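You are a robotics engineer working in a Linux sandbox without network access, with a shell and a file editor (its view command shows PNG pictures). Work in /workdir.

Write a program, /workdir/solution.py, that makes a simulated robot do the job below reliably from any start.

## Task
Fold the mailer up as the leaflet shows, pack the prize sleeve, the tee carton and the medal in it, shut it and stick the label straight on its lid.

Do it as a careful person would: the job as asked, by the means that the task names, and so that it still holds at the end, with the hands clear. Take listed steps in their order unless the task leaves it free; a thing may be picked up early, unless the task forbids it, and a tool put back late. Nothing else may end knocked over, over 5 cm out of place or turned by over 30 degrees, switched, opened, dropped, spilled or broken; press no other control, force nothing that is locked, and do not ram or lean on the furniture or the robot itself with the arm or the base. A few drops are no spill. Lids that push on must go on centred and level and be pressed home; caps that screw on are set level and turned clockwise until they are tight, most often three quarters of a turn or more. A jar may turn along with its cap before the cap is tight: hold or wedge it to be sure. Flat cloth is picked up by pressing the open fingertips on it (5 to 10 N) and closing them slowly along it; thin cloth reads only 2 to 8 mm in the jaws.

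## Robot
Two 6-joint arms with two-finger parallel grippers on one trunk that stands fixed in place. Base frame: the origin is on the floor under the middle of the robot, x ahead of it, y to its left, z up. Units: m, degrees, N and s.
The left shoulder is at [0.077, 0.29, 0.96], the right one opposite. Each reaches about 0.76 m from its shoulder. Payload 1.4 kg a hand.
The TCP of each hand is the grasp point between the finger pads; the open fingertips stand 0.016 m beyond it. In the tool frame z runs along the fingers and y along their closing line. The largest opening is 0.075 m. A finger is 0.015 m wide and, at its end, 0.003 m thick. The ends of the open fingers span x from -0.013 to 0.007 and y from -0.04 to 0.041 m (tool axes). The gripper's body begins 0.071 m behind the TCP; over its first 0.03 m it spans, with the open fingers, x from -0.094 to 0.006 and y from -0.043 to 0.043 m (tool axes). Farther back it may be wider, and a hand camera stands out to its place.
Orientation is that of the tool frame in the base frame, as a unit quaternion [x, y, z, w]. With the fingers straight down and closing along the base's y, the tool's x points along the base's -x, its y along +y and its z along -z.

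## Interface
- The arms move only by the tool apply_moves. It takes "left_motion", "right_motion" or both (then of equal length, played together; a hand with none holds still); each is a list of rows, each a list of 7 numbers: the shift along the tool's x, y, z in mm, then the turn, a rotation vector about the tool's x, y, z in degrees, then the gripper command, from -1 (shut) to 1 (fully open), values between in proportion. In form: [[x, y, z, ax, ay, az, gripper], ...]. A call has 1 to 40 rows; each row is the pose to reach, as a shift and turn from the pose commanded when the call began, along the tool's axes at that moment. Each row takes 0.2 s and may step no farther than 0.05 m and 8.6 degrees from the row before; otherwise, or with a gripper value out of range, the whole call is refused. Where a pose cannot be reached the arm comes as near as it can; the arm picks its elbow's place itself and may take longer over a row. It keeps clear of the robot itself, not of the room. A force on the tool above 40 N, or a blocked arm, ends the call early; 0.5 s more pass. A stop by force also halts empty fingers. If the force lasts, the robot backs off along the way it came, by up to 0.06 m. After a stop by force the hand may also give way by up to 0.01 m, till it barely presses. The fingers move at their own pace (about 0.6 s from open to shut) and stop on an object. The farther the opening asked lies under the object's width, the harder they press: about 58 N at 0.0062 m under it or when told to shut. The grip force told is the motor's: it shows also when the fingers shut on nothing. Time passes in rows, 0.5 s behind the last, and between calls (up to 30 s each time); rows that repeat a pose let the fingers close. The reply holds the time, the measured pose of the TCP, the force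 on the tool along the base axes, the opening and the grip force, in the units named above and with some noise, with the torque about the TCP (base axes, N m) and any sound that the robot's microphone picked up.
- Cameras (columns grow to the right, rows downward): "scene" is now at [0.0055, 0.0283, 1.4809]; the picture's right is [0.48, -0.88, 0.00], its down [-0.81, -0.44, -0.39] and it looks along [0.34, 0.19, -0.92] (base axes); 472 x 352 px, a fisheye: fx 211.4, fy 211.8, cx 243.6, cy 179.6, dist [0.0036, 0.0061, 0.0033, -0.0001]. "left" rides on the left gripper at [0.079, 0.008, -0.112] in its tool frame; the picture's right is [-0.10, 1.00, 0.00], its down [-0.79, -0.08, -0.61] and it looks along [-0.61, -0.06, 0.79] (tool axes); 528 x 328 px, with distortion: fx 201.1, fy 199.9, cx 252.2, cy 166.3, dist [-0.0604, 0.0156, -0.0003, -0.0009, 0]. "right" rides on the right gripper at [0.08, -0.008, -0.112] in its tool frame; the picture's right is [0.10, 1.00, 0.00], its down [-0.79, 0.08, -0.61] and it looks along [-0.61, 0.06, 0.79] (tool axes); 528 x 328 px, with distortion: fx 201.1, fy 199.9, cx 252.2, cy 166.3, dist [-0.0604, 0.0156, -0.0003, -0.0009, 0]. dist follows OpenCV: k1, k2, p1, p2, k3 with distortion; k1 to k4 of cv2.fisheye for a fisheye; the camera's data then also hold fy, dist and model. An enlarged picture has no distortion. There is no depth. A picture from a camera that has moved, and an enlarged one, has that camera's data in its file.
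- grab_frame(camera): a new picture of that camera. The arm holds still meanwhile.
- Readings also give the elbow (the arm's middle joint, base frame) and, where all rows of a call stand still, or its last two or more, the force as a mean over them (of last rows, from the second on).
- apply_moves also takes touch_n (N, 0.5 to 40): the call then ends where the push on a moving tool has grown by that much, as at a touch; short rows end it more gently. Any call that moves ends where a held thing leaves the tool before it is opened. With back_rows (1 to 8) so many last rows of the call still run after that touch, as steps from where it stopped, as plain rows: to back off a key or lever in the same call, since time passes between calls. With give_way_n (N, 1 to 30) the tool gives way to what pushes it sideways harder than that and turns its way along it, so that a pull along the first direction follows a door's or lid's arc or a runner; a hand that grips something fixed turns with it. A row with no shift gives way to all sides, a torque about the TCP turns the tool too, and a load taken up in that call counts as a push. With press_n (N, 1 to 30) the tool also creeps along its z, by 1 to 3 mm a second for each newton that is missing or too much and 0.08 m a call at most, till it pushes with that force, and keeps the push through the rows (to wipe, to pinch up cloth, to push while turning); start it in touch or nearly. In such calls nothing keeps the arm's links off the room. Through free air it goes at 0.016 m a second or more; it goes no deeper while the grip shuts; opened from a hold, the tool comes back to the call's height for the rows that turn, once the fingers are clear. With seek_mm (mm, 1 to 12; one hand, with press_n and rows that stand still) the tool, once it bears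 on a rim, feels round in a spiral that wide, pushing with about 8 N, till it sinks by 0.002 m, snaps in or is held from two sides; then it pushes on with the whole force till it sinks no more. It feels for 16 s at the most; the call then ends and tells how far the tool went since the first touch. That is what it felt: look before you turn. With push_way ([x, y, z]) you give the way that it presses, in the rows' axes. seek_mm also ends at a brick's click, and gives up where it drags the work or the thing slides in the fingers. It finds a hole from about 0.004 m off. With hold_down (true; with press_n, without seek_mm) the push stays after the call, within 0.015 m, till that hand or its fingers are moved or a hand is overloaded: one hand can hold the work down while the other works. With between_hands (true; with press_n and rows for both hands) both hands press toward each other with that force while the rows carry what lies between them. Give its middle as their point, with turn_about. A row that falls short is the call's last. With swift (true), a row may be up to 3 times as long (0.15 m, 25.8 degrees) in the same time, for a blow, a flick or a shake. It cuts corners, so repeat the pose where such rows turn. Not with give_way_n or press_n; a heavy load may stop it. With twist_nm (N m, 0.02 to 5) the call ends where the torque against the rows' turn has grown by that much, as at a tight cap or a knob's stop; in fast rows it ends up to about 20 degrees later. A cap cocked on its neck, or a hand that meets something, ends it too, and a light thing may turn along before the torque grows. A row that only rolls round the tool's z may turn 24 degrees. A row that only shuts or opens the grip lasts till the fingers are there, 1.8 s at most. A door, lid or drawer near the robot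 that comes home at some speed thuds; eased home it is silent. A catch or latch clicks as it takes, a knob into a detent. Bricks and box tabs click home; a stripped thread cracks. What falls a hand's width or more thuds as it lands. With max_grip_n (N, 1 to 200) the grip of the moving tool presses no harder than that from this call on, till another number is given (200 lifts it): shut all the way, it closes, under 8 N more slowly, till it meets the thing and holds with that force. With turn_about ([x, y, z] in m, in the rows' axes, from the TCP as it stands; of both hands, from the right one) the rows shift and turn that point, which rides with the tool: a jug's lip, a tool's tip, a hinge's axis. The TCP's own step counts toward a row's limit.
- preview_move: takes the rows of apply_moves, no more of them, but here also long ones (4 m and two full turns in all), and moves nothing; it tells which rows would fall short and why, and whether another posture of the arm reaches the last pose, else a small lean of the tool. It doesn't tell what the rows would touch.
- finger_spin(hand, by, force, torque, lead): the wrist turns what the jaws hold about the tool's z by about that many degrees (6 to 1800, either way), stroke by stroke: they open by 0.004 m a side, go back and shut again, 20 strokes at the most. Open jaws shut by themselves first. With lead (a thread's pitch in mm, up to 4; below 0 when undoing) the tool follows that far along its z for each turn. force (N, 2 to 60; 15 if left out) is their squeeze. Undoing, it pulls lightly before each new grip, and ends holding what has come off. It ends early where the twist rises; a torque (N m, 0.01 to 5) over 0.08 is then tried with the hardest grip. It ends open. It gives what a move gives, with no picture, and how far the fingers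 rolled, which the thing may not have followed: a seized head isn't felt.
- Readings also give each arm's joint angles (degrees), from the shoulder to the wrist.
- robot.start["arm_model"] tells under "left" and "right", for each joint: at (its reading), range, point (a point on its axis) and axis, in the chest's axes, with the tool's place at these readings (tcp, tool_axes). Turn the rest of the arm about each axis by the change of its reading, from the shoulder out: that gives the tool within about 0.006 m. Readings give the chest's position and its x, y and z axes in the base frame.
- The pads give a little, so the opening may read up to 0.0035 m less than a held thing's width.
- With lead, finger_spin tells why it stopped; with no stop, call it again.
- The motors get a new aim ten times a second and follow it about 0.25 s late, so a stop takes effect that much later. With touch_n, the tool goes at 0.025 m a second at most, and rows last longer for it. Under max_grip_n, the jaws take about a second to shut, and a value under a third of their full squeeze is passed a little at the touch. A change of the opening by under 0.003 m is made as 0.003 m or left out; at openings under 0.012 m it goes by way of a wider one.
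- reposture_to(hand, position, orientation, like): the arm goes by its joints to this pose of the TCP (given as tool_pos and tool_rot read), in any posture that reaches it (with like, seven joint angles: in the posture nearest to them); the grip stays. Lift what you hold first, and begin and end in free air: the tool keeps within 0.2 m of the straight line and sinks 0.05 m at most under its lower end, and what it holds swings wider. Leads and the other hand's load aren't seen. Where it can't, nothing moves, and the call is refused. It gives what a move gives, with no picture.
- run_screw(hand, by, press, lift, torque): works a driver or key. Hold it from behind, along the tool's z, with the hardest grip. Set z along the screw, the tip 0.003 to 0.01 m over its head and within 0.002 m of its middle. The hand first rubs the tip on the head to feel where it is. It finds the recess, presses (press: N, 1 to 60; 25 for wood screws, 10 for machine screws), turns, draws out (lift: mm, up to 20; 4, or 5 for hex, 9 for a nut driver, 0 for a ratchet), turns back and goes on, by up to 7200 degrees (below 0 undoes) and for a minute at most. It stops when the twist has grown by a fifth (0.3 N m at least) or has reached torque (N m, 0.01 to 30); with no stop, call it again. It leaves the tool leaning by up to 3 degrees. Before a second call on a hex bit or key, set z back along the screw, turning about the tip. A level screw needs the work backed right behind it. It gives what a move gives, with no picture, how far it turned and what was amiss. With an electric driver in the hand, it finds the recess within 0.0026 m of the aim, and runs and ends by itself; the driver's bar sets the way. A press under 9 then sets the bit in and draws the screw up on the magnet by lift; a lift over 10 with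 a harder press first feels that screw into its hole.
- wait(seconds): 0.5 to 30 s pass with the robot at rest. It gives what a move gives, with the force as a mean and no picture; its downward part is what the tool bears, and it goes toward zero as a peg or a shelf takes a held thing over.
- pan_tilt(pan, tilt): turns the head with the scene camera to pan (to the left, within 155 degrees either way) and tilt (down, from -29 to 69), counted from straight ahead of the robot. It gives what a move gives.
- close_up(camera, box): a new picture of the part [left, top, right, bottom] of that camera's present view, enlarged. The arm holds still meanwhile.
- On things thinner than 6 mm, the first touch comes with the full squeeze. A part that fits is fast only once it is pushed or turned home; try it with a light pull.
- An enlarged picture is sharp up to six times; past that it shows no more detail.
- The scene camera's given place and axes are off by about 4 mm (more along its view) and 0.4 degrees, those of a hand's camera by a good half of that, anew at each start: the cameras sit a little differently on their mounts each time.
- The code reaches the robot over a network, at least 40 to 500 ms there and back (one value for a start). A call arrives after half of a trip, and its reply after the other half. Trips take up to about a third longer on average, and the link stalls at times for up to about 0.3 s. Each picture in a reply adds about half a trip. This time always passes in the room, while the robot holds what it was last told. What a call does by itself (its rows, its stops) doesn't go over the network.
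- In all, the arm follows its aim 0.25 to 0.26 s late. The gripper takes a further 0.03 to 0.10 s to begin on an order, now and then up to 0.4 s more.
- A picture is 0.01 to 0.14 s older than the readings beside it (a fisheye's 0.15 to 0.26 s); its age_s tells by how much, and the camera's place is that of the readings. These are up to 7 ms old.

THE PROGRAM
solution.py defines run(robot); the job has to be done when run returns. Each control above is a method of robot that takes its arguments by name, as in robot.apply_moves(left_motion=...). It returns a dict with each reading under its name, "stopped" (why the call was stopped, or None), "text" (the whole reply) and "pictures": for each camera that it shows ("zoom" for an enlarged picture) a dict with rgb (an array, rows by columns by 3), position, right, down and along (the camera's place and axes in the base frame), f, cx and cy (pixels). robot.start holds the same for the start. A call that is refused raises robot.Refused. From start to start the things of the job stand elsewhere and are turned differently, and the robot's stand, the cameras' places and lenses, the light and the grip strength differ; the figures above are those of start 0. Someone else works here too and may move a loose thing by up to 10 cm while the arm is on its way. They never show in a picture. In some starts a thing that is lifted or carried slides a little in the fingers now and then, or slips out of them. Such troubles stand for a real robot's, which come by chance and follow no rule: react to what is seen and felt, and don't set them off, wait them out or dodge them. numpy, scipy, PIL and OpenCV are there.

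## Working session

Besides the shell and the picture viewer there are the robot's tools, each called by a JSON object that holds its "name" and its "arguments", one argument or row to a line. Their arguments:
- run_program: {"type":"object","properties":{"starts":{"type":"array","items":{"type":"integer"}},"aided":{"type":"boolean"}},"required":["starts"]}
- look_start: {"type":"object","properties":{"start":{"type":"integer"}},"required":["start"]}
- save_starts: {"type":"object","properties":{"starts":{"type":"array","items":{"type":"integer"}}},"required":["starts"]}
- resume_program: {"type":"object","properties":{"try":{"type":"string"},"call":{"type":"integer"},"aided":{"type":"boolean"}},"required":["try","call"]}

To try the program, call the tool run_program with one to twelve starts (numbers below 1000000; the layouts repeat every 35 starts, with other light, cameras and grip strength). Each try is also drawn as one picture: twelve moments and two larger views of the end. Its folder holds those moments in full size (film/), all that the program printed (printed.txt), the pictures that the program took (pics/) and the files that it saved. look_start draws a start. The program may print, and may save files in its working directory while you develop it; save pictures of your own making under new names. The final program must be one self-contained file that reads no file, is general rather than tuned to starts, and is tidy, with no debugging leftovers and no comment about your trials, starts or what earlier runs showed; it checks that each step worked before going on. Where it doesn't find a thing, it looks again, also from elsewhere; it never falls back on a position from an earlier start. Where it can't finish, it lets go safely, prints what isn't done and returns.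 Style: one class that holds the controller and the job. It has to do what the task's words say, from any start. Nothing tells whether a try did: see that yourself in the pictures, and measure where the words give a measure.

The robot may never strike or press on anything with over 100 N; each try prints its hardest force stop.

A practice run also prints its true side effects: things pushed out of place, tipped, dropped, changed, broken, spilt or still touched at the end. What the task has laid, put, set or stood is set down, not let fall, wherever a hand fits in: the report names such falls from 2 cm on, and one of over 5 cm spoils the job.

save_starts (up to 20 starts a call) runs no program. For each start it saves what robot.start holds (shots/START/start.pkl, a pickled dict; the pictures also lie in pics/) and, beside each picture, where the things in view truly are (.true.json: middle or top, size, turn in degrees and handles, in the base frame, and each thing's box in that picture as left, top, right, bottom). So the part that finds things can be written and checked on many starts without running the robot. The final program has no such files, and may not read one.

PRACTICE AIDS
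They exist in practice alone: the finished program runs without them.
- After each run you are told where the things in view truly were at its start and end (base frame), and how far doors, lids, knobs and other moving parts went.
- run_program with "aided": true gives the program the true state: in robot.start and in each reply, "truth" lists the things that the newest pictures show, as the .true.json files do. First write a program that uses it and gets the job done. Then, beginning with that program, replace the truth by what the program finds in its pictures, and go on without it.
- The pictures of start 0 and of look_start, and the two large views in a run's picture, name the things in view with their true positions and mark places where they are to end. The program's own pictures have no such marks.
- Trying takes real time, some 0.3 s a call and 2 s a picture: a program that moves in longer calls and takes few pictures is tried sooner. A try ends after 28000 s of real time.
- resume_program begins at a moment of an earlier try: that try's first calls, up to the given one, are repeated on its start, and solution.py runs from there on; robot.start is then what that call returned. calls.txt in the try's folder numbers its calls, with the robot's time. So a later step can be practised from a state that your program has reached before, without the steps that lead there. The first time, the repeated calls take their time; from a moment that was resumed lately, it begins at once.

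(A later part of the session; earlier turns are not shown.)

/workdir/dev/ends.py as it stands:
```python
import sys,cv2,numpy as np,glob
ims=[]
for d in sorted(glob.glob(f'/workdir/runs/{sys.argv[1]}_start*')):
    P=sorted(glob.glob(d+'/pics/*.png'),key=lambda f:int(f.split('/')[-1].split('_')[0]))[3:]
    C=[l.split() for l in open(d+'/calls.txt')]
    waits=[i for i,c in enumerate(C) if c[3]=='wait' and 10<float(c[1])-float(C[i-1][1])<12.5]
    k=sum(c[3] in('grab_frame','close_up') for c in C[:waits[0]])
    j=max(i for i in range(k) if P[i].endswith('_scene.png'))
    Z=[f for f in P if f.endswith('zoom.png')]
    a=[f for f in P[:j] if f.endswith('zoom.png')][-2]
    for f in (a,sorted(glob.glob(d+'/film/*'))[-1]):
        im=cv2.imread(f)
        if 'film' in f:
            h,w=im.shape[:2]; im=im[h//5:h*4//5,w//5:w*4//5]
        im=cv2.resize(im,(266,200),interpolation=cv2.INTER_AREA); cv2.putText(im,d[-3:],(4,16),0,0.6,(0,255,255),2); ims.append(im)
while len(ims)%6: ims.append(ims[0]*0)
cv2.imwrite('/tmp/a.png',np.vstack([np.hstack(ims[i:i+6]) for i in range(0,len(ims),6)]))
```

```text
truly, parts that move: mailer right back ear turns from 90 (shut) to 0 (open) degrees: 0 at the start, -1.3 to 137.3 on the way, 89.4 at the end; mailer right inner wall turns from 90 (shut) to 0 (open) degrees: -0 at the start, -0 to 109.6 on the way, 84.5 at the end; mailer right wall top turns from 90 (shut) to 0 (open) degrees: -0 at the start, -0.8 to 98.8 on the way, 94.7 at the end; mailer right lid wing turns from 90 (shut) to 0 (open) degrees: 0 at the start, 0 to 144.1 on the way, 88.9 at the end; mailer right outer wall turns from 90 (shut) to 0 (open) degrees: -0 at the start, -1.5 to 90.4 on the way, 89.5 at the end; mailer left front ear turns from 90 (shut) to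 0 (open) degrees: -0 at the start, -25.1 to 144.2 on the way, 89.4 at the end; mailer left outer wall turns from 90 (shut) to 0 (open) degrees: -0 at the start, -2.6 to 90.4 on the way, 89.5 at the end; mailer left wall top turns from 90 (shut) to 0 (open) degrees: -0 at the start, -0.3 to 100.2 on the way, 94.7 at the end
The mailer is folded, packed, shut and labelled.

start 411: the program ran to its end; ended at 700 s after 314 calls; force stops 0; side effects: none; picture: runs/155_start411/film.png
truly, at the start (base frame, m): mailer middle [0.493, 0.099, 0.741], turned 55.0 degrees; prize sleeve middle [0.476, 0.328, 0.761], turned -128.0 degrees; mailer inside top [0.489, 0.101, 0.743], turned 55.0 degrees; tee carton middle [0.322, 0.353, 0.749], turned -156.0 degrees; medal middle [0.46, -0.233, 0.749], turned 72.0 degrees; label middle [0.595, -0.072, 0.804], turned -79.0 degrees; mailer tuck flap middle [0.309, 0.23, 0.741], turned to -0.0 degrees (shut 90.0, open 0.0); mailer lid middle [0.368, 0.188, 0.741], turned to -0.0 degrees (shut 90.0, open 0.0); mailer right lid wing middle [0.421, 0.264, 0.741], turned to 0.0 degrees (shut 90.0, open 0.0); mailer left lid wing middle [0.314, 0.113, 0.741], turned to 0.0 degrees (shut 90.0, open 0.0); mailer back wall middle [0.429, 0.144, 0.741], turned to -0.0 degrees (shut 90.0, open 0.0); mailer right back ear middle [0.489, 0.226, 0.741], turned to 0.0 degrees (shut 90.0, open 0.0); mailer left back ear middle [0.372, 0.061, 0.741], turned to 0.0 degrees (shut 90.0, open 0.0); mailer right outer wall middle [0.557, 0.19, 0.741], turned to -0.0 degrees (shut 90.0, open 0.0); mailer left outer wall middle [0.428, 0.008, 0.741], turned to -0.0 degrees (shut 90.0, open 0.0); mailer right wall top middle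 [0.576, 0.216, 0.741], turned to -0.0 degrees (shut 90.0, open 0.0)
truly, at the end (base frame, m): mailer middle [0.444, 0.097, 0.742], turned -84.0 degrees; prize sleeve middle [0.544, 0.478, 0.761], turned -151.0 degrees; mailer inside top [0.448, 0.098, 0.743], turned -84.0 degrees; tee carton middle [0.367, 0.478, 0.749], turned -151.0 degrees; medal middle [0.478, -0.36, 0.749], turned 60.0 degrees; label middle [0.595, -0.072, 0.804], turned -79.0 degrees; mailer left inner wall middle [0.427, 0.271, 0.743], turned to 0.5 degrees (shut 90.0, open 0.0); mailer left front ear middle [0.38, 0.192, 0.768], turned to -11.3 degrees (shut 90.0, open 0.0); mailer left wall top middle [0.43, 0.24, 0.742], turned to 1.1 degrees (shut 90.0, open 0.0); mailer left outer wall middle [0.433, 0.209, 0.742], turned to 0.2 degrees (shut 90.0, open 0.0); mailer left lid wing middle [0.513, 0.197, 0.842], turned to -0.6 degrees (shut 90.0, open 0.0); mailer left back ear middle [0.472, 0.184, 0.773], turned to 80.9 degrees (shut 90.0, open 0.0); mailer front wall middle [0.395, 0.092, 0.77], turned to 87.7 degrees (shut 90.0, open 0.0)
truly, parts that move: mailer tuck flap turns from 90 (shut) to 0 (open) degrees: -0 at the start, -0 to 0.1 on the way, 0 at the end; mailer lid turns from 90 (shut) to 0 (open) degrees: -0 at the start, -9.4 to 0.3 on the way, -1 at the end; mailer right lid wing turns from 90 (shut) to 0 (open) degrees: 0 at the start, 0 to 0.6 on the way, 0.6 at the end; mailer left lid wing turns from 90 (shut) to 0 (open) degrees: 0 at the start, -10.4 to 0.1 on the way, -0.6 at the end; mailer back wall turns from 90 (shut) to 0 (open) degrees: -0 at the start, -0.1 to 137.3 on the way, 74.4 at the end; mailer right back ear turns from 90 (shut) to 0 (open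) degrees: 0 at the start, -1.3 to 0.8 on the way, -1.3 at the end; mailer left back ear turns from 90 (shut) to 0 (open) degrees: 0 at the start, -1.6 to 138 on the way, 80.9 at the end; mailer right outer wall turns from 90 (shut) to 0 (open) degrees: -0 at the start, -0.9 to 0.6 on the way, -0 at the end
Gave up folding the left ears: the mailer was moved. Not done: folding the left ears, folding the right ears, folding the left side wall, folding the right side wall, packing the sleeve, packing the tee carton, packing the medal, folding the left wing, folding the right wing, folding the flap, shutting the lid, laying the label on, pressing the label down.

start 412: the program ran to its end; ended at 1327 s after 527 calls; force stops 0; side effects: none; picture: runs/155_start412/film.png
truly, at the start (base frame, m): mailer middle [0.392, 0.021, 0.741], turned -72.0 degrees; prize sleeve middle [0.576, 0.208, 0.761], turned -176.0 degrees; mailer inside top [0.396, 0.023, 0.743], turned -72.0 degrees; tee carton middle [0.444, 0.247, 0.749], turned -17.0 degrees; medal middle [0.428, -0.296, 0.749], turned -150.0 degrees; label middle [0.552, -0.197, 0.804], turned -61.0 degrees; mailer left inner wall middle [0.337, 0.187, 0.741], turned to -0.0 degrees (shut 90.0, open 0.0); mailer left wall top middle [0.347, 0.158, 0.741], turned to -0.0 degrees (shut 90.0, open 0.0); mailer left outer wall middle [0.357, 0.128, 0.741], turned to -0.0 degrees (shut 90.0, open 0.0); mailer right inner wall middle [0.448, -0.144, 0.741], turned to -0.0 degrees (shut 90.0, open 0.0); mailer left back ear middle [0.432, 0.141, 0.741], turned to 0.0 degrees (shut 90.0, open 0.0); mailer right wall top middle [0.438, -0.115, 0.741], turned to -0.0 degrees (shut 90.0, open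 0.0); mailer right front ear middle [0.352, -0.099, 0.741], turned to -0.0 degrees (shut 90.0, open 0.0); mailer left front ear middle [0.288, 0.093, 0.741], turned to -0.0 degrees (shut 90.0, open 0.0); mailer right outer wall middle [0.428, -0.085, 0.741], turned to -0.0 degrees (shut 90.0, open 0.0); label block middle [0.577, -0.184, 0.772], turned -61.0 degrees
truly, at the end (base frame, m): mailer middle [0.402, 0.002, 0.741], turned -92.0 degrees; prize sleeve middle [0.404, 0.037, 0.764], turned 177.0 degrees; tee carton middle [0.408, -0.024, 0.752], turned -3.0 degrees; label middle [0.403, -0.02, 0.798], turned -92.0 degrees; mailer left wall top middle [0.405, 0.083, 0.798], turned to 94.4 degrees (shut 90.0, open 0.0); mailer left front ear middle [0.377, 0.083, 0.769], turned to 89.4 degrees (shut 90.0, open 0.0); mailer right wall top middle [0.399, -0.078, 0.798], turned to 94.5 degrees (shut 90.0, open 0.0)
truly, parts that move: mailer left inner wall turns from 90 (shut) to 0 (open) degrees: -0 at the start, -0 to 108.8 on the way, 84.8 at the end; mailer left wall top turns from 90 (shut) to 0 (open) degrees: -0 at the start, -0 to 99.1 on the way, 94.4 at the end; mailer left outer wall turns from 90 (shut) to 0 (open) degrees: -0 at the start, -1.8 to 90.4 on the way, 89.5 at the end; mailer right inner wall turns from 90 (shut) to 0 (open) degrees: -0 at the start, -0.1 to 110.2 on the way, 84.8 at the end; mailer left back ear turns from 90 (shut) to 0 (open) degrees: 0 at the start, -1.1 to 137.3 on the way, 89.4 at the end; mailer right wall top turns from 90 (shut) to 0 (open) degrees: -0 at the start, -0.2 to 98.1 on the way, 94.5 at the end; mailer right front ear turns from 90 (shut) to 0 (open) degrees: -0 at the start, -24.5 to 145.4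 on the way, 89.4 at the end; mailer left front ear turns from 90 (shut) to 0 (open) degrees: -0 at the start, -24.5 to 145.8 on the way, 89.4 at the end
The mailer is folded, packed, shut and labelled.

start 413: the program ran to its end; ended at 1433 s after 564 calls; force stops 0; side effects: none; picture: runs/155_start413/film.png
truly, at the start (base frame, m): mailer middle [0.448, 0.033, 0.741], turned -75.0 degrees; prize sleeve middle [0.767, 0.338, 0.761], turned 171.0 degrees; mailer inside top [0.452, 0.034, 0.743], turned -75.0 degrees; tee carton middle [0.507, 0.377, 0.749], turned -82.0 degrees; medal middle [0.521, -0.267, 0.749], turned 23.0 degrees; label middle [0.566, -0.138, 0.804], turned -104.0 degrees; mailer right front ear middle [0.401, -0.084, 0.741], turned to -0.0 degrees (shut 90.0, open 0.0); mailer front wall middle [0.374, 0.013, 0.741], turned to 0.0 degrees (shut 90.0, open 0.0); mailer right outer wall middle [0.477, -0.075, 0.741], turned to -0.0 degrees (shut 90.0, open 0.0); mailer right wall top middle [0.485, -0.106, 0.741], turned to -0.0 degrees (shut 90.0, open 0.0); mailer right inner wall middle [0.493, -0.136, 0.741], turned to -0.0 degrees (shut 90.0, open 0.0); mailer left front ear middle [0.349, 0.111, 0.741], turned to -0.0 degrees (shut 90.0, open 0.0); mailer right back ear middle [0.548, -0.046, 0.741], turned to 0.0 degrees (shut 90.0, open 0.0); mailer back wall middle [0.523, 0.053, 0.741], turned to -0.0 degrees (shut 90.0, open 0.0); label block middle [0.593, -0.144, 0.772], turned -104.0 degrees; mailer left outer wall middle [0.42, 0.141, 0.741], turned to -0.0 degrees (shut 90.0, open 0.0)
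truly, at the end (base frame, m): mailer middle [0.411, -0.021, 0.741], turned -98.0 degrees; prize sleeve middle [0.418, 0.014, 0.764], turned 170.0 degrees; tee carton middle [0.413, -0.044, 0.752], turned -8.0 degrees; label middle [0.409, -0.039, 0.798], turned -98.0 degrees; mailer right wall top middle [0.4, -0.1, 0.798], turned to 94.7 degrees (shut 90.0, open 0.0); mailer right front ear middle [0.372, -0.096, 0.769], turned to 89.4 degrees (shut 90.0, open 0.0); mailer right outer wall middle [0.399, -0.103, 0.77], turned to 89.5 degrees (shut 90.0, open 0.0); mailer right inner wall middle [0.4, -0.096, 0.77], turned to 84.5 degrees (shut 90.0, open 0.0); mailer right lid wing middle [0.402, -0.093, 0.776], turned to 88.9 degrees (shut 90.0, open 0.0)
truly, parts that move: mailer right front ear turns from 90 (shut) to 0 (open) degrees: -0 at the start, -26.1 to 144.9 on the way, 89.4 at the end; mailer front wall turns from 90 (shut) to 0 (open) degrees: 0 at the start, 0 to 147.4 on the way, 89.1 at the end; mailer right outer wall turns from 90 (shut) to 0 (open) degrees: -0 at the start, -0.6 to 90.4 on the way, 89.5 at the end; mailer right wall top turns from 90 (shut) to 0 (open) degrees: -0 at the start, -0.2 to 104.7 on the way, 94.7 at the end; mailer right inner wall turns from 90 (shut) to 0 (open) degrees: -0 at the start, -0 to 109.2 on the way, 84.5 at the end; mailer left front ear turns from 90 (shut) to 0 (open) degrees: -0 at the start, -26.1 to 146.2 on the way, 89.4 at the end; mailer right back ear turns from 90 (shut) to 0 (open) degrees: 0 at the start, -1.3 to 137.6 on the way, 89.4 at the end; mailer back wall turns from 90 (shut) to 0 (open) degrees: -0 at the start, -0 to 137.1 on the way, 91.3 at the end
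The mailer is folded, packed, shut and labelled.

start 414: the program ran to its end; ended at 1166 s after 517 calls; force stops 0; side effects: none; picture: runs/155_start414/film.png
truly, at the start (base frame, m): mailer middle [0.356, -0.069, 0.741], turned -121.0 degrees; prize sleeve middle [0.582, 0.193, 0.761], turned -126.0 degrees; mailer inside top [0.359, -0.072, 0.743], turned -121.0 degrees; tee carton middle [0.366, 0.225, 0.749], turned 141.0 degrees; medal middle [0.452, -0.317, 0.749], turned -150.0 degrees; label middle [0.567, -0.298, 0.804], turned -88.0 degrees; mailer right wall top middle [0.282, -0.193, 0.741], turned to -0.0 degrees (shut 90.0, open 0.0); mailer right back ear middle [0.369, -0.195, 0.741], turned to 0.0 degrees (shut 90.0, open 0.0); mailer right inner wall middle [0.266, -0.219, 0.741], turned to -0.0 degrees (shut 90.0, open 0.0); mailer right outer wall middle [0.298, -0.166, 0.741], turned to -0.0 degrees (shut 90.0, open 0.0); mailer front wall middle [0.29, -0.03, 0.741], turned to 0.0 degrees (shut 90.0, open 0.0); mailer left front ear middle [0.343, 0.056, 0.741], turned to -0.0 degrees (shut 90.0, open 0.0); mailer right lid wing middle [0.44, -0.228, 0.741], turned to 0.0 degrees (shut 90.0, open 0.0); mailer right front ear middle [0.239, -0.117, 0.741], turned to -0.0 degrees (shut 90.0, open 0.0); mailer left outer wall middle [0.414, 0.027, 0.741], turned to -0.0 degrees (shut 90.0, open 0.0); mailer back wall middle [0.423, -0.109, 0.741], turned to -0.0 degrees (shut 90.0, open 0.0)
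truly, at the end (base frame, m): mailer middle [0.41, 0.044, 0.741], turned -79.0 degrees; prize sleeve middle [0.405, 0.079, 0.764], turned -170.0 degrees; mailer inside top [0.414, 0.045, 0.743], turned -79.0 degrees; tee carton middle [0.422, 0.021, 0.752], turned -170.0 degrees; label middle [0.416, 0.025, 0.798], turned -79.0 degrees; mailer left wall top middle [0.395, 0.123, 0.798], turned to 94.3 degrees (shut 90.0, open 0.0); mailer left front ear middle [0.367, 0.117, 0.769], turned to 89.4 degrees (shut 90.0, open 0.0); mailer left outer wall middle [0.394, 0.126, 0.77], turned to 89.5 degrees (shut 90.0, open 0.0); mailer left inner wall middle [0.396, 0.119, 0.77], turned to 84.9 degrees (shut 90.0, open 0.0); mailer left lid wing middle [0.398, 0.115, 0.776], turned to 88.9 degrees (shut 90.0, open 0.0)
truly, parts that move: mailer right wall top turns from 90 (shut) to 0 (open) degrees: -0 at the start, -0.2 to 98.6 on the way, 94.7 at the end; mailer right back ear turns from 90 (shut) to 0 (open) degrees: 0 at the start, -1.4 to 137.5 on the way, 89.4 at the end; mailer right inner wall turns from 90 (shut) to 0 (open) degrees: -0 at the start, -0.2 to 110 on the way, 84.5 at the end; mailer right outer wall turns from 90 (shut) to 0 (open) degrees: -0 at the start, -0.9 to 90.4 on the way, 89.5 at the end; mailer front wall turns from 90 (shut) to 0 (open) degrees: 0 at the start, 0 to 147.1 on the way, 89.1 at the end; mailer left front ear turns from 90 (shut) to 0 (open) degrees: -0 at the start, -25 to 144.3 on the way, 89.4 at the end; mailer right lid wing turns from 90 (shut) to 0 (open) degrees: 0 at the start, -1.5 to 144.4 on the way, 88.9 at the end; mailer right front ear turns from 90 (shut) to 0 (open) degrees: -0 at the start, -25 to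 145 on the way, 89.4 at the end
The mailer is folded, packed, shut and labelled.

start 416: the program ran to its end; ended at 1361 s after 520 calls; force stops 0; side effects: none; picture: runs/155_start416/film.png
truly, at the start (base frame, m): mailer middle [0.349, -0.109, 0.741], turned -91.0 degrees; prize sleeve middle [0.277, 0.179, 0.761], turned -85.0 degrees; mailer inside top [0.353, -0.109, 0.743], turned -91.0 degrees; tee carton middle [0.428, 0.141, 0.749], turned -21.0 degrees; medal middle [0.337, -0.367, 0.749], turned 175.0 degrees; label middle [0.46, -0.349, 0.804], turned -119.0 degrees; mailer left front ear middle [0.274, -0.006, 0.741], turned to -0.0 degrees (shut 90.0, open 0.0); mailer left wall top middle [0.351, 0.035, 0.741], turned to -0.0 degrees (shut 90.0, open 0.0); mailer left outer wall middle [0.35, 0.003, 0.741], turned to -0.0 degrees (shut 90.0, open 0.0); mailer left inner wall middle [0.351, 0.066, 0.741], turned to -0.0 degrees (shut 90.0, open 0.0); mailer front wall middle [0.272, -0.108, 0.741], turned to 0.0 degrees (shut 90.0, open 0.0); mailer right outer wall middle [0.348, -0.221, 0.741], turned to -0.0 degrees (shut 90.0, open 0.0); mailer right wall top middle [0.347, -0.252, 0.741], turned to -0.0 degrees (shut 90.0, open 0.0); mailer right front ear middle [0.272, -0.209, 0.741], turned to -0.0 degrees (shut 90.0, open 0.0); mailer right inner wall middle [0.347, -0.283, 0.741], turned to -0.0 degrees (shut 90.0, open 0.0); mailer left back ear middle [0.426, -0.008, 0.741], turned to 0.0 degrees (shut 90.0, open 0.0)
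truly, at the end (base frame, m): mailer middle [0.42, 0.025, 0.741], turned -87.0 degrees; prize sleeve middle [0.419, 0.056, 0.764], turned -180.0 degrees; tee carton middle [0.429, -0.005, 0.752], turned 2.0 degrees; label middle [0.424, 0.007, 0.798], turned -87.0 degrees; label block middle [0.485, -0.362, 0.772], turned -119.0 degrees; mailer left wall top middle [0.415, 0.105, 0.798], turned to 94.7 degrees (shut 90.0, open 0.0); mailer left front ear middle [0.387, 0.103, 0.769], turned to 89.4 degrees (shut 90.0, open 0.0); mailer left outer wall middle [0.415, 0.108, 0.77], turned to 89.5 degrees (shut 90.0, open 0.0); mailer left inner wall middle [0.415, 0.101, 0.77], turned to 84.5 degrees (shut 90.0, open 0.0); mailer left lid wing middle [0.417, 0.097, 0.776], turned to 88.9 degrees (shut 90.0, open 0.0)
truly, parts that move: mailer left front ear turns from 90 (shut) to 0 (open) degrees: -0 at the start, -23.9 to 145 on the way, 89.4 at the end; mailer left wall top turns from 90 (shut) to 0 (open) degrees: -0 at the start, -0.1 to 98.3 on the way, 94.7 at the end; mailer left outer wall turns from 90 (shut) to 0 (open) degrees: -0 at the start, -1.7 to 90.4 on the way, 89.5 at the end; mailer left inner wall turns from 90 (shut) to 0 (open) degrees: -0 at the start, -0 to 108.8 on the way, 84.5 at the end; mailer front wall turns from 90 (shut) to 0 (open) degrees: 0 at the start, 0 to 146.7 on the way, 89.2 at the end; mailer right outer wall turns from 90 (shut) to 0 (open) degrees: -0 at the start, -2.9 to 90.4 on the way, 89.5 at the end; mailer right wall top turns from 90 (shut) to 0 (open) degrees: -0 at the start, -0.2 to 98.7 on the way, 94.7 at the end; mailer right front ear turns from 90 (shut) to 0 (open) degrees: -0 at the start, -23.9 to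 144.8 on the way, 89.4 at the end
The mailer is folded, packed, shut and labelled.

start 417: the program ran to its end; ended at 1315 s after 549 calls; force stops 0; side effects: none; picture: runs/155_start417/film.png
truly, at the start (base frame, m): mailer middle [0.452, 0.106, 0.741], turned -113.0 degrees; prize sleeve middle [0.486, 0.449, 0.761], turned 21.0 degrees; mailer inside top [0.456, 0.104, 0.743], turned -113.0 degrees; tee carton middle [0.409, 0.311, 0.749], turned -16.0 degrees; medal middle [0.468, -0.217, 0.749], turned 93.0 degrees; label middle [0.566, -0.184, 0.804], turned -78.0 degrees; mailer right inner wall middle [0.385, -0.055, 0.741], turned to -0.0 degrees (shut 90.0, open 0.0); mailer right wall top middle [0.397, -0.027, 0.741], turned to -0.0 degrees (shut 90.0, open 0.0); mailer right outer wall middle [0.409, 0.002, 0.741], turned to -0.0 degrees (shut 90.0, open 0.0); mailer right front ear middle [0.343, 0.042, 0.741], turned to -0.0 degrees (shut 90.0, open 0.0); mailer right back ear middle [0.483, -0.017, 0.741], turned to 0.0 degrees (shut 90.0, open 0.0); mailer front wall middle [0.381, 0.136, 0.741], turned to 0.0 degrees (shut 90.0, open 0.0); mailer left front ear middle [0.421, 0.228, 0.741], turned to -0.0 degrees (shut 90.0, open 0.0); mailer right lid wing middle [0.558, -0.039, 0.741], turned to 0.0 degrees (shut 90.0, open 0.0); mailer back wall middle [0.524, 0.076, 0.741], turned to -0.0 degrees (shut 90.0, open 0.0); label block middle [0.594, -0.179, 0.772], turned -78.0 degrees
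truly, at the end (base frame, m): mailer middle [0.411, -0.025, 0.741], turned -96.0 degrees; prize sleeve middle [0.417, 0.009, 0.764], turned -7.0 degrees; tee carton middle [0.417, -0.052, 0.752], turned -6.0 degrees; label middle [0.412, -0.042, 0.798], turned -96.0 degrees; mailer right wall top middle [0.403, -0.104, 0.798], turned to 94.7 degrees (shut 90.0, open 0.0); mailer right front ear middle [0.375, -0.101, 0.769], turned to 89.4 degrees (shut 90.0, open 0.0); mailer right outer wall middle [0.402, -0.108, 0.77], turned to 89.5 degrees (shut 90.0, open 0.0); mailer right inner wall middle [0.403, -0.1, 0.77], turned to 84.5 degrees (shut 90.0, open 0.0); mailer right lid wing middle [0.405, -0.097, 0.776], turned to 88.9 degrees (shut 90.0, open 0.0)
truly, parts that move: mailer right inner wall turns from 90 (shut) to 0 (open) degrees: -0 at the start, -0.1 to 110.4 on the way, 84.5 at the end; mailer right wall top turns from 90 (shut) to 0 (open) degrees: -0 at the start, -0.2 to 98.5 on the way, 94.7 at the end; mailer right outer wall turns from 90 (shut) to 0 (open) degrees: -0 at the start, -0.1 to 90.5 on the way, 89.5 at the end; mailer right front ear turns from 90 (shut) to 0 (open) degrees: -0 at the start, -24.2 to 144.9 on the way, 89.4 at the end; mailer right back ear turns from 90 (shut) to 0 (open) degrees: 0 at the start, -1.4 to 137.5 on the way, 89.4 at the end; mailer front wall turns from 90 (shut) to 0 (open) degrees: 0 at the start, 0 to 146.8 on the way, 89.1 at the end; mailer left front ear turns from 90 (shut) to 0 (open) degrees: -0 at the start, -24.2 to 145.1 on the way, 89.4 at the end; mailer right lid wing turns from 90 (shut) to 0 (open) degrees: 0 at the start, -0.1 to 144.7 on the way, 88.9 at the end
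The mailer is folded, packed, shut and labelled.

start 435: the program ran to its end; ended at 1386 s after 550 calls; force stops 0; side effects: none; picture: runs/155_start435/film.png
truly, at the start (base frame, m): mailer middle [0.388, -0.039, 0.741], turned -105.0 degrees; prize sleeve middle [0.541, 0.204, 0.761], turned 38.0 degrees; mailer inside top [0.392, -0.04, 0.743], turned -105.0 degrees; tee carton middle [0.357, 0.211, 0.749], turned 92.0 degrees; medal middle [0.346, -0.275, 0.749], turned -20.0 degrees; label middle [0.527, -0.262, 0.804], turned -80.0 degrees; mailer left front ear middle [0.342, 0.079, 0.741], turned to -0.0 degrees (shut 90.0, open 0.0); mailer front wall middle [0.314, -0.018, 0.741], turned to 0.0 degrees (shut 90.0, open 0.0); mailer right front ear middle [0.288, -0.116, 0.741], turned to -0.0 degrees (shut 90.0, open 0.0); mailer right outer wall middle [0.358, -0.147, 0.741], turned to -0.0 degrees (shut 90.0, open 0.0); mailer right wall top middle [0.35, -0.178, 0.741], turned to -0.0 degrees (shut 90.0, open 0.0); mailer right inner wall middle [0.342, -0.207, 0.741], turned to -0.0 degrees (shut 90.0, open 0.0); mailer left outer wall middle [0.418, 0.069, 0.741], turned to -0.0 degrees (shut 90.0, open 0.0); mailer left wall top middle [0.426, 0.1, 0.741], turned to -0.0 degrees (shut 90.0, open 0.0); mailer right back ear middle [0.434, -0.157, 0.741], turned to 0.0 degrees (shut 90.0, open 0.0); mailer left inner wall middle [0.434, 0.13, 0.741], turned to -0.0 degrees (shut 90.0, open 0.0)
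truly, at the end (base frame, m): mailer middle [0.397, 0.01, 0.741], turned -90.0 degrees; prize sleeve middle [0.399, 0.045, 0.764], turned 0.0 degrees; tee carton middle [0.406, -0.016, 0.752], turned 180.0 degrees; label middle [0.4, -0.013, 0.798], turned -90.0 degrees; label block middle [0.555, -0.257, 0.772], turned -80.0 degrees; mailer left wall top middle [0.397, 0.09, 0.798], turned to 94.8 degrees (shut 90.0, open 0.0); mailer left front ear middle [0.369, 0.09, 0.769], turned to 89.4 degrees (shut 90.0, open 0.0)
truly, parts that move: mailer left front ear turns from 90 (shut) to 0 (open) degrees: -0 at the start, -22.5 to 144.5 on the way, 89.4 at the end; mailer front wall turns from 90 (shut) to 0 (open) degrees: 0 at the start, 0 to 146.2 on the way, 89.1 at the end; mailer right front ear turns from 90 (shut) to 0 (open) degrees: -0 at the start, -22.5 to 145.3 on the way, 89.4 at the end; mailer right outer wall turns from 90 (shut) to 0 (open) degrees: -0 at the start, -0.3 to 90.4 on the way, 89.5 at the end; mailer right wall top turns from 90 (shut) to 0 (open) degrees: -0 at the start, -0.2 to 101.3 on the way, 94.7 at the end; mailer right inner wall turns from 90 (shut) to 0 (open) degrees: -0 at the start, -0.3 to 106.9 on the way, 84.5 at the end; mailer left outer wall turns from 90 (shut) to 0 (open) degrees: -0 at the start, -1.9 to 90.4 on the way, 89.5 at the end; mailer left wall top turns from 90 (shut) to 0 (open) degrees: -0 at the start, -0 to 101.3 on the way, 94.8 at the end
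The mailer is folded, packed, shut and labelled.

start 439: the program ran to its end; ended at 1176 s after 521 calls; force stops 1, the hardest at 40 N; side effects: none; picture: runs/155_start439/film.png
truly, at the start (base frame, m): mailer middle [0.334, 0.191, 0.741], turned -114.0 degrees; prize sleeve middle [0.481, 0.346, 0.761], turned 77.0 degrees; mailer inside top [0.337, 0.189, 0.743], turned -114.0 degrees; tee carton middle [0.587, 0.305, 0.749], turned 104.0 degrees; medal middle [0.32, -0.226, 0.749], turned -148.0 degrees; label middle [0.598, -0.077, 0.804], turned -112.0 degrees; mailer left front ear middle [0.306, 0.314, 0.741], turned to -0.0 degrees (shut 90.0, open 0.0); mailer left outer wall middle [0.379, 0.293, 0.741], turned to -0.0 degrees (shut 90.0, open 0.0); mailer left wall top middle [0.392, 0.322, 0.741], turned to -0.0 degrees (shut 90.0, open 0.0); mailer right inner wall middle [0.263, 0.031, 0.741], turned to -0.0 degrees (shut 90.0, open 0.0); mailer left inner wall middle [0.405, 0.35, 0.741], turned to -0.0 degrees (shut 90.0, open 0.0); mailer right wall top middle [0.275, 0.059, 0.741], turned to -0.0 degrees (shut 90.0, open 0.0); mailer right outer wall middle [0.288, 0.088, 0.741], turned to -0.0 degrees (shut 90.0, open 0.0); mailer left back ear middle [0.444, 0.252, 0.741], turned to 0.0 degrees (shut 90.0, open 0.0); mailer front wall middle [0.263, 0.222, 0.741], turned to 0.0 degrees (shut 90.0, open 0.0); mailer right back ear middle [0.362, 0.067, 0.741], turned to 0.0 degrees (shut 90.0, open 0.0)
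truly, at the end (base frame, m): mailer middle [0.42, 0.004, 0.741], turned -90.0 degrees; prize sleeve middle [0.422, 0.041, 0.764], turned 0.0 degrees; tee carton middle [0.418, -0.019, 0.752], turned 179.0 degrees; label middle [0.42, -0.015, 0.798], turned -89.0 degrees; mailer right wall top middle [0.42, -0.076, 0.798], turned to 94.4 degrees (shut 90.0, open 0.0); mailer right front ear middle [0.392, -0.076, 0.769], turned to 89.4 degrees (shut 90.0, open 0.0)
truly, parts that move: mailer left front ear turns from 90 (shut) to 0 (open) degrees: -0 at the start, -18.3 to 143.8 on the way, 89.4 at the end; mailer left outer wall turns from 90 (shut) to 0 (open) degrees: -0 at the start, -1.3 to 90.4 on the way, 89.5 at the end; mailer left wall top turns from 90 (shut) to 0 (open) degrees: -0 at the start, -0 to 98.2 on the way, 94.7 at the end; mailer right inner wall turns from 90 (shut) to 0 (open) degrees: -0 at the start, -0.1 to 110.9 on the way, 84.9 at the end; mailer left inner wall turns from 90 (shut) to 0 (open) degrees: -0 at the start, -0 to 108.7 on the way, 84.5 at the end; mailer right wall top turns from 90 (shut) to 0 (open) degrees: -0 at the start, -0 to 98.9 on the way, 94.4 at the end; mailer right outer wall turns from 90 (shut) to 0 (open) degrees: -0 at the start, -1.4 to 90.4 on the way, 89.5 at the end; mailer left back ear turns from 90 (shut) to 0 (open) degrees: 0 at the start, -0.7 to 137.9 on the way, 89.4 at the end
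The mailer is folded, packed, shut and labelled.
```

```bash
cd /workdir && python3 dev/ends.py 155 && cp /tmp/a.png /tmp/ends155.png; cat runs/155_start411/printed.txt; ls runs/155_start411/pics | grep png | tail -40 | tr '\n' ' '; grep -n "was moved" solution.py; grep -n "    def " solution.py | awk -F'def ' '{printf "%s%s ", $1, $2}' | sed 's/(self[^:]*:/ /g; s/  */ /g'
```

```text
Gave up folding the left ears: the mailer was moved. Not done: folding the left ears, folding the right ears, folding the left side wall, folding the right side wall, packing the sleeve, packing the tee carton, packing the medal, folding the left wing, folding the right wing, folding the flap, shutting the lid, laying the label on, pressing the label down.
206_zoom.png 216_zoom.png 218_zoom.png 228_zoom.png 230_zoom.png 242_zoom.png 243_scene.png 245_zoom.png 256_zoom.png 257_scene.png 259_zoom.png 265_zoom.png 267_zoom.png 271_zoom.png 279_zoom.png 285_zoom.png 286_scene.png 288_zoom.png 291_zoom.png 296_zoom.png 297_scene.png 299_zoom.png 302_zoom.png 307_zoom.png 308_scene.png 310_zoom.png 313_zoom.png 318_zoom.png 319_scene.png 321_zoom.png 324_zoom.png 329_zoom.png 330_scene.png 332_zoom.png 335_zoom.png 340_zoom.png 341_scene.png 343_zoom.png 346_zoom.png 351_zoom.png 1013:            raise RuntimeError('the blank was not seen well, or was moved meanwhile')
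1241:            raise RuntimeError('the mailer was moved')
1376:            raise RuntimeError(f'the {name} was moved')
1648:            raise RuntimeError('the mailer was moved')
167: twist(axis, point): 356: above(a, b, ratio, softness): 400: best(options, coarse): 405: angles(name, step): 435: corners(parameters): 457: profile(shift): 688: held(grip, *keys): 723: __init__ 738: call 746: read 750: width 753: error 756: actual 761: where 767: lag 772: spheres 780: robot_spheres 786: joints_for 796: rows_for 811: motion 820: batch 835: relative 839: send 863: move 868: route 874: cost(keys): 892: adrift 900: travel 912: park 922: wait 927: camera 938: view 952: on_table 962: camera_error 966: seen(error): 972: calibration_poses 996: calibrate 1017: overview 1022: find_table 1034: measure 1046: find 1060: find_block 1072: watch 1076: solids(values): 1100: glance 1106: sight_in_jaws 1112: watch_lid 1121: cover(angles): 1134: room 1139: fixtures 1142: ease 1155: box_ease 1163: hold_ease 1168: arm(side, pose, push): 1173: spare(pose): 1180: best_hold 1183: fitness 1194: apart 1197: way 1199: cost(places): 1202: path(swing, detour): 1210: plan 1222: used_space 1237: check_place 1243: approach 1248: clamp 1253: check_grip 1257: take 1263: draw_off 1270: release 1274: let_go 1283: bear_on 1288: hold_down 1298: pushing 1307: push 1325: carry 1334: at_station 1339: stage 1357: prize_grip 1367: pick 1387: set_down 1394: shift 1413: clear_way 1429: angles 1432: expect 1435: pinch 1454: lift 1476: bend 1483: fold_front 1494: fold_handle 1504: fold_back 1517: fold_ears 1530: regrip 1541: crease_side 1555: roll_side 1567: latch_side 1588: fold_side 1612: seated 1624: pack 1644: fold_wing 1657: fold_flap 1666: reopen 1681: cage_lid 1689: tuck_flap 1710: shut_lid 1730: close 1739: label_seat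 1742: label_grip 1744: merit(way): 1750: peel_label 1761: lay_label 1784: press_label 1801: survey 1813: fold 1815: short(): 1827: steps 1828: fold(action, least, *names, doubts=None): 1851: attempt 1862: run Traceback (most recent call last):
  File "/workdir/dev/ends.py", line 7, in <module>
    k=sum(c[3] in('grab_frame','close_up') for c in C[:waits[0]])
                                                       ~~~~~^^^
IndexError: list index out of range
```

View /tmp/ends155.png

```text
The path /tmp/ends155.png does not exist. Please provide a valid path.
```

View /workdir/runs/155_start411/film.png

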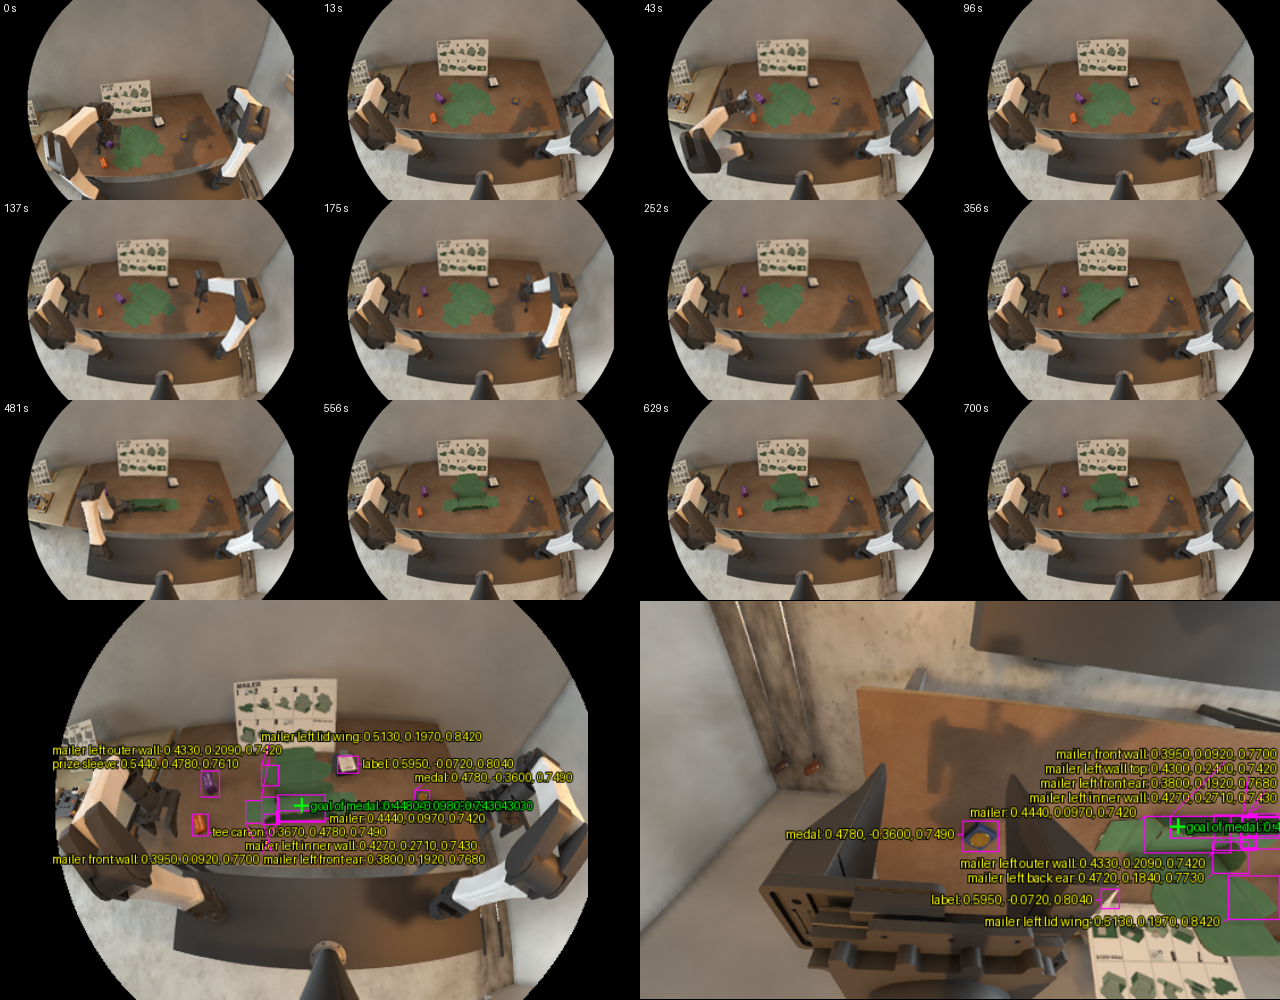

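```bash
cd /workdir && sed -n '1017,1021p;1034,1133p;1237,1282p;1334,1356p;1429,1434p;1476,1529p;1801,1873p' solution.py
```

```text
    def overview(self):
        """Top view of the whole table."""
        self.scene = self.call('grab_frame', camera='scene')['pictures']['scene']
        return self.on_table(top_view(self.camera('scene', self.scene), MIDDLE, 640, 3, self.robot_spheres()))

    def measure(self, name, near, source='scene', swing=90, **lie):
        """The place of a prize or the label near a spot, or None."""
        solids = partial(thing_solids, name, **lie)
        view = self.view(source, outline_points(solids(near)), 50)
        if name in PRIZES:  # the front wall hides a part of what lies in the box
            view.seen[render(view, mailer_solids(self.box, self.folds, ['front']), 1) > 0] = 0
        colour = colour_map(view, name)
        place = search(view, colour, solids, near, near[2] + np.arange(-swing, swing, 6), 2)
        place, covariance, matched = fit(view, colour, solids, place, (10, 10, 10), (5, 3, 2))
        shown = np.sum(render(view, solids(place), 1) * (view.seen - 0.4)) > 0
        return place if shown and matched > 0.55 and np.diag(covariance).max() < 2 else None

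    def find(self, name):
        """Measure a thing where it was; else look over the whole table, at last with the hands out of the way."""
        for attempt in range(name not in self.things, 3):
            near = self.things.get(name)
            if attempt:
                self.park(*HANDS[:2 * attempt - 2])
                view = self.overview()
                near = search(view, colour_map(view, name), lambda place: thing_solids(name, place), MIDDLE, range(-180, 0, 20), 2)
            place = self.measure(name, near)
            if place is not None:
                self.things[name] = place
                return place
        raise RuntimeError(f'the {name} was not found')

    def find_block(self):
        """Measure the label and the block that it lies on; the label's free end is its frame's -y."""
        if 'block' in self.things:
            self.things['label'] = np.r_[to_world(self.things['block'], -BLOCK_BEHIND_LABEL)[:2], self.things['block'][2]]
        try:
            label = self.find('label')
        finally:
            self.things.pop('label', None)
        label[2] = wrap(label[2] + 90, 180) - 90
        self.things['block'] = np.r_[to_world(label, BLOCK_BEHIND_LABEL)[:2], label[2]]
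        return label

    def watch(self, doubts=None):
        """Measure the mailer's place and folds; doubts give a range for each fold that is not known roughly."""
        names = list(self.folds)

        def solids(values):
            return mailer_solids(values[:3], dict(self.folds, **dict(zip(names, values[3:]))))

        for attempt in range(3):
            near = self.box
            if attempt or near is None:
                view = self.overview()
                yaws = range(-180, 180, 8) if self.folds['back'] < 45 else self.box[2] + np.arange(-64, 65, 8)
                near = search(view, colour_map(view, 'mailer'), solids, MIDDLE, yaws, 4)
            view = self.view('scene', outline_points(solids(near)), 45)
            colour = colour_map(view, 'mailer')
            near = search(view, colour, solids, near, near[2] + np.arange(-24, 25, 4), 4)
            near = fit(view, colour, solids, near, (20, 20, 10), (10, 5, 3))[0]
            values = [*near, *likely_folds(view, colour, near, self.folds, doubts or {}).values()]
            for _ in range(3):
                guess = values
                values, covariance, matched = fit(view, colour, solids, guess, [5, 5, 3] + [3] * len(names), (5, 3, 2))
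                if np.max(abs(values - guess)[3:]) < 6:
                    break
            if matched > 0.45 and np.diag(covariance)[:3].max() < 2:
                self.box, self.folds = values[:3], dict(zip(names, values[3:]))
                return
        raise RuntimeError('the mailer was not recognised')

    def glance(self, hand, name, part=None):
        """A hand's camera, and the map of a thing's colour in its picture or in an enlarged part of it."""
        reply = self.call('close_up', camera=hand, box=part) if part else self.call('grab_frame', camera=hand)
        camera = self.camera(hand, reply['pictures']['zoom' if part else hand])
        return camera, colour_map(View(np.float32(camera['rgb']), *[1] * 5), name)

    def sight_in_jaws(self, hand, name):
        """The row of the hand's picture in which a held prize has its far edge."""
        colour = self.glance(hand, name)[1][:220, 150:355]
        patches = cv2.connectedComponentsWithStats(np.uint8(colour >= 0.7 * colour.max()))[2][1:]
        return patches[patches[:, cv2.CC_STAT_AREA].argmax(), cv2.CC_STAT_TOP]

    def watch_lid(self):
        """Measure lid and flap by their outline from the side; from above, a lid that stands ajar looks shut."""
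        with suppress(RuntimeError):
            self.watch({'lid': (0, 90)})
        hand = max(HANDS, key=lambda hand: self.ease(hand, [BESIDE_LID, shifted(BESIDE_LID, (-110, 0, -30))], self.box, self.things)[0])
        self.travel(hand, BESIDE_LID)
        camera, colour = self.glance(hand, 'mailer', [110, 55, 395, 232])
        self.park(hand)

        def cover(angles):
            shape = np.zeros(colour.shape, np.float32)
            for solid in mailer_solids(self.box, dict(self.folds, **dict(zip(chain('flap'), angles)))):
                for face, _ in solid:
                    cv2.fillPoly(shape, [np.int32(project(camera, face))], 1)
            return cv2.matchTemplate(np.pad(np.float32(colour) - 0.45, [(14, 14), (40, 40)]), shape, cv2.TM_CCORR).max()

        _, lid, flap = max(product([90], range(-22, 91, 8), range(-30, 91, 15)), key=cover)
        self.expect(hand, 'flap', max(product([90], range(lid - 6, min(lid + 7, 93), 2), (flap, flap - 6, flap + 6)), key=cover))
        self.watch()

    # ------------------------------------------------------------ planning

    def check_place(self):
        view = self.view('scene', outline_points(mailer_solids(self.box, self.folds)), 45, 2)
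        astray = (colour_map(view, 'mailer') - render(view, mailer_solids(self.box, self.folds), 1)) * view.seen
        if cv2.erode(np.uint8(astray > 0.5), disc(view, 6)).sum() > 40:
            raise RuntimeError('the mailer was moved')

    def approach(self, hand, pose):
        """Bring a hand near the mailer, and see that the mailer has stayed where it was meanwhile."""
        self.travel(hand, pose)
        self.check_place()

    def clamp(self, hand, pose, thickness=CARD, newtons=FIRM, place=None):
        """Shut the jaws at a pose, on something of that thickness."""
        self.move(hand, pose, place=place, step=8, hold=2 if newtons > 50 else 5, max_grip_n=newtons)
        self.check_grip(hand, thickness)

    def check_grip(self, hand, thickness=CARD):
        if abs(self.width(hand) - thickness) > 1.7 + thickness / 15:
            raise RuntimeError(f'the {hand} hand holds {self.width(hand):.1f} mm instead of {thickness} mm')

    def take(self, hand, pose, opening=36, back=32, rise=45, **grip):
        ready = shifted(pose, back=back, width=opening)
        self.approach(hand, shifted(ready, rise * Z))
        self.move(hand, ready, shifted(pose, width=opening), step=20, hold=1)
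        self.clamp(hand, pose, **grip)

    def draw_off(self, hand, opening=24, back=32, rise=50, ahead=0):
        """Stop pushing, open the jaws where they are and draw them back."""
        tcp, tool, width, tip, _ = self.aim[hand]
        opening, off = max(opening, width), tcp - back * tool[:, 2] + ahead * X
        keys = [(tcp, width), (tcp, opening), (tcp, opening), (off + 0.35 * rise * Z, opening), (off + rise * Z, opening)]
        self.send(self.rows_for({hand: [(at, tool, jaws, tip, np.zeros(3)) for at, jaws in keys]}, 25, 8))

    def release(self, hand, *way):
        self.draw_off(hand, *way)
        self.park(hand)

    def let_go(self):
        """Free both hands from whatever they are at, first the one that is not holding the work."""
        ways = [(32, 50), (0, 82), (32, 50), (0, 82, 70)]  # the last leads away from the robot's body
        for way, hand in product(ways, sorted(HANDS, key=lambda hand: norm(self.aim[hand][4]))):
            if norm(self.actual(hand)[0] - placed(hand, PARKED, ROBOT)[0]) > 20:
                self.aim[hand] = (*self.actual(hand), self.width(hand), self.aim[hand][3], np.zeros(3))
                with suppress(RuntimeError, self.robot.Refused):
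                    self.release(hand, min(self.width(hand) + 20, 75), *way)

    def at_station(self, station):
        here, there = self.fitness(station, [self.box, self.stations[station]])
        far = self.apart(self.box, self.stations[station])
        return far < (12 if here > 1 else 6) or (far < 45 and here > there - 3.5)

    def stage(self, station):
        """Bring the mailer to a station, with the prizes out of the way."""
        self.clear_way(station)
        for _ in range(12):
            if self.at_station(station):
                return
            places = self.way(self.box, self.stations[station], self.folds)
            if self.folds['front'] < 45:
                self.push(places)
            else:
                pose, thickness, newtons = (HOLD_SIDE, 9, 20) if self.folds['right inner'] > 60 else (HOLD_FRONT, CARD, FIRM)
                hand = max(HANDS, key=lambda hand: self.ease(hand, [pose], places, self.things).min())
                self.take(hand, pose, 46 - 2 * thickness, thickness=thickness, newtons=newtons)
                self.carry(hand, [pose], station)
                self.release(hand, 26, 25, 60)
            self.watch()
        raise RuntimeError('the mailer could not be slid into place')

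    def angles(self, hand, panel):
        return [self.folds[crease(name, hand)] for name in chain(panel)]

    def expect(self, hand, panel, angles):
        self.folds.update(zip([crease(name, hand) for name in chain(panel)], angles))

    def bend(self, hand, grip, keys, push, dwell=0):
        self.move(hand, *bending(grip, keys, push), hold=2)
        if self.width(hand) < CARD / 3:
            raise RuntimeError(f'the {crease(grip.panel, hand)} panel slipped out of the jaws')
        if dwell:
            self.wait(dwell)

    def fold_front(self, hand='left'):
        self.hold_down(OTHER[hand], 'front')
        start = self.lift(hand, FRONT_RIM)
        self.release(OTHER[hand], 0, 0, 70)
        self.bend(hand, FRONT_RIM.grip, [np.ravel(start), [150]], 6, 20)
        self.bend(hand, FRONT_RIM.grip, [150, 86], 2)
        for side in HANDS:
            self.expect(side, 'front ear', (86, -12))  # the side panels bend the ears back on the way
        self.carry(hand, [astride(FRONT_RIM.grip, 86)], 'ear')
        self.release(hand, 30)

    def fold_handle(self, hand='left'):
        """Bend up one back ear, as a handle for the back wall."""
        self.hold_down(OTHER[hand], 'ear')
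        start = np.ravel(self.lift(hand, EAR_RIM))[-1]
        self.bend(hand, EAR_RIM.grip, [start, 112], 3, 6)
        self.bend(hand, EAR_RIM.grip, [112, 65], 1)
        self.expect(hand, 'back ear', (0, 65))
        self.release(hand)
        self.release(OTHER[hand], 0, 0, 70)

    def fold_back(self, hand='left'):
        self.stage('ear' if self.folds['back'] < 40 else 'back')
        start = self.angles(hand, 'back ear')
        self.take(hand, astride(HANDLE, start), 30)
        if start[0] < 40:
            self.bend(hand, HANDLE, [start, (35, 65)], 4)
            self.expect(hand, 'back ear', (35, 65))
            self.carry(hand, bending(HANDLE, [(35, 65), BACK_WALL_KEYS[0]], 1), 'back')
        self.bend(hand, HANDLE, BACK_WALL_KEYS if start[0] < 40 else [start] + BACK_WALL_KEYS[2:], 6, 20)
        self.bend(hand, HANDLE, [BACK_WALL_KEYS[-1], (83, 0)], 2)
        self.expect(hand, 'back ear', (77, 15))
        self.release(hand)

    def fold_ears(self, hand):
        self.hold_down(OTHER[hand], f'{hand} ears')
        for grip, most in ((BACK_EAR, 138), (FRONT_EAR, 145)):
            start = wall, ear = np.maximum(self.angles(hand, grip.panel), (75, 2))
            if ear < 70:
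                self.take(hand, astride(grip, start))
                self.bend(hand, grip, [start, (wall, 60), (wall, most)], 1, 6)
                self.bend(hand, grip, [(wall, most), (wall, 88)], 0)
                self.folds[crease(grip.panel, hand)] = 82
                self.draw_off(hand, 20, 40, 70)
        self.park(hand)
        self.release(OTHER[hand], 0, 0, 70)

    def survey(self):
        self.call('pan_tilt', pan=0, tilt=60)
        self.park(*sorted(HANDS, key=lambda hand: SIDE[hand] * self.read(hand)[0][1]))
        self.leaflet = None
        self.find_table()
        self.watch()
        view = self.view('scene', outline_points(mailer_solids(self.box, {})), 35)
        self.scene_error += self.camera_error(view, view.eye, [4, 4, 6, 0.4, 0.4, 0.4])[0]
        for name in PRIZES:
            self.find(name)
        self.find_block()

    def fold(self, action, goals, doubts):
        """Do a folding action unless the goals' folds have their least angles, and look at what came of it."""
        def short():
            return [name for name, least in goals.items() if self.folds[name] < least or name in self.unlatched]

        if short():
            try:
                action()
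            finally:
                self.let_go()
                self.watch(doubts)
        if short():
            raise RuntimeError(f'the {" and ".join(short())} fold did not stay')

    def steps(self):
        def fold(action, least, *names, doubts=None):
            return partial(self.fold, action, dict.fromkeys(names, least), {**dict.fromkeys(names, (-15, 105)), **(doubts or {})})

        steps = {'finding the things': self.survey}
        steps.update({f'calibrating the {hand} arm': partial(self.calibrate, hand) for hand in HANDS})
        steps['planning the work'] = self.plan
        steps['folding the front wall'] = fold(self.fold_front, 72, 'front')
        steps['bending a back ear'] = fold(self.fold_handle, 45, 'left back ear')
        steps['folding the back wall'] = fold(self.fold_back, 68, 'back', doubts={'left back ear': (-20, 80)})
        for hand in HANDS:
            steps[f'folding the {hand} ears'] = fold(partial(self.fold_ears, hand), 66, f'{hand} back ear', f'{hand} front ear',
                                                     doubts={f'{hand} wing': (-10, 70)})
        for hand in HANDS:
            steps[f'folding the {hand} side wall'] = fold(partial(self.fold_side, hand), 72, f'{hand} outer', f'{hand} inner',
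                                                          doubts={f'{hand} top': (0, 95)})
        steps.update({f'packing the {name}': partial(self.pack, name) for name in PRIZES})
        steps.update({f'folding the {hand} wing': fold(partial(self.fold_wing, hand), 72, f'{hand} wing') for hand in HANDS})
        steps['folding the flap'] = fold(self.fold_flap, CREASED, 'flap')
        steps['shutting the lid'] = self.close
        steps['laying the label on'] = self.lay_label
        steps['pressing the label down'] = self.press_label
        return steps

    def attempt(self, step):
        """Do a step, again if it goes wrong; gives what went wrong at last, or None."""
        for _ in range(7):
            try:
                self.let_go()
                return step()
            except (RuntimeError, self.robot.Refused) as error:
                trouble = error
        self.let_go()
        return trouble

    def run(self):
        steps = self.steps()
        for index, name in enumerate(steps):
            trouble = self.attempt(steps[name])
            if trouble:
                print(f'Gave up {name}: {trouble}. Not done: {", ".join(list(steps)[index:])}.')
                return
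        print(', but '.join(['The mailer is folded, packed, shut and labelled', *self.flaws]) + '.')


def run(robot):
    MailerJob(robot).run()
```

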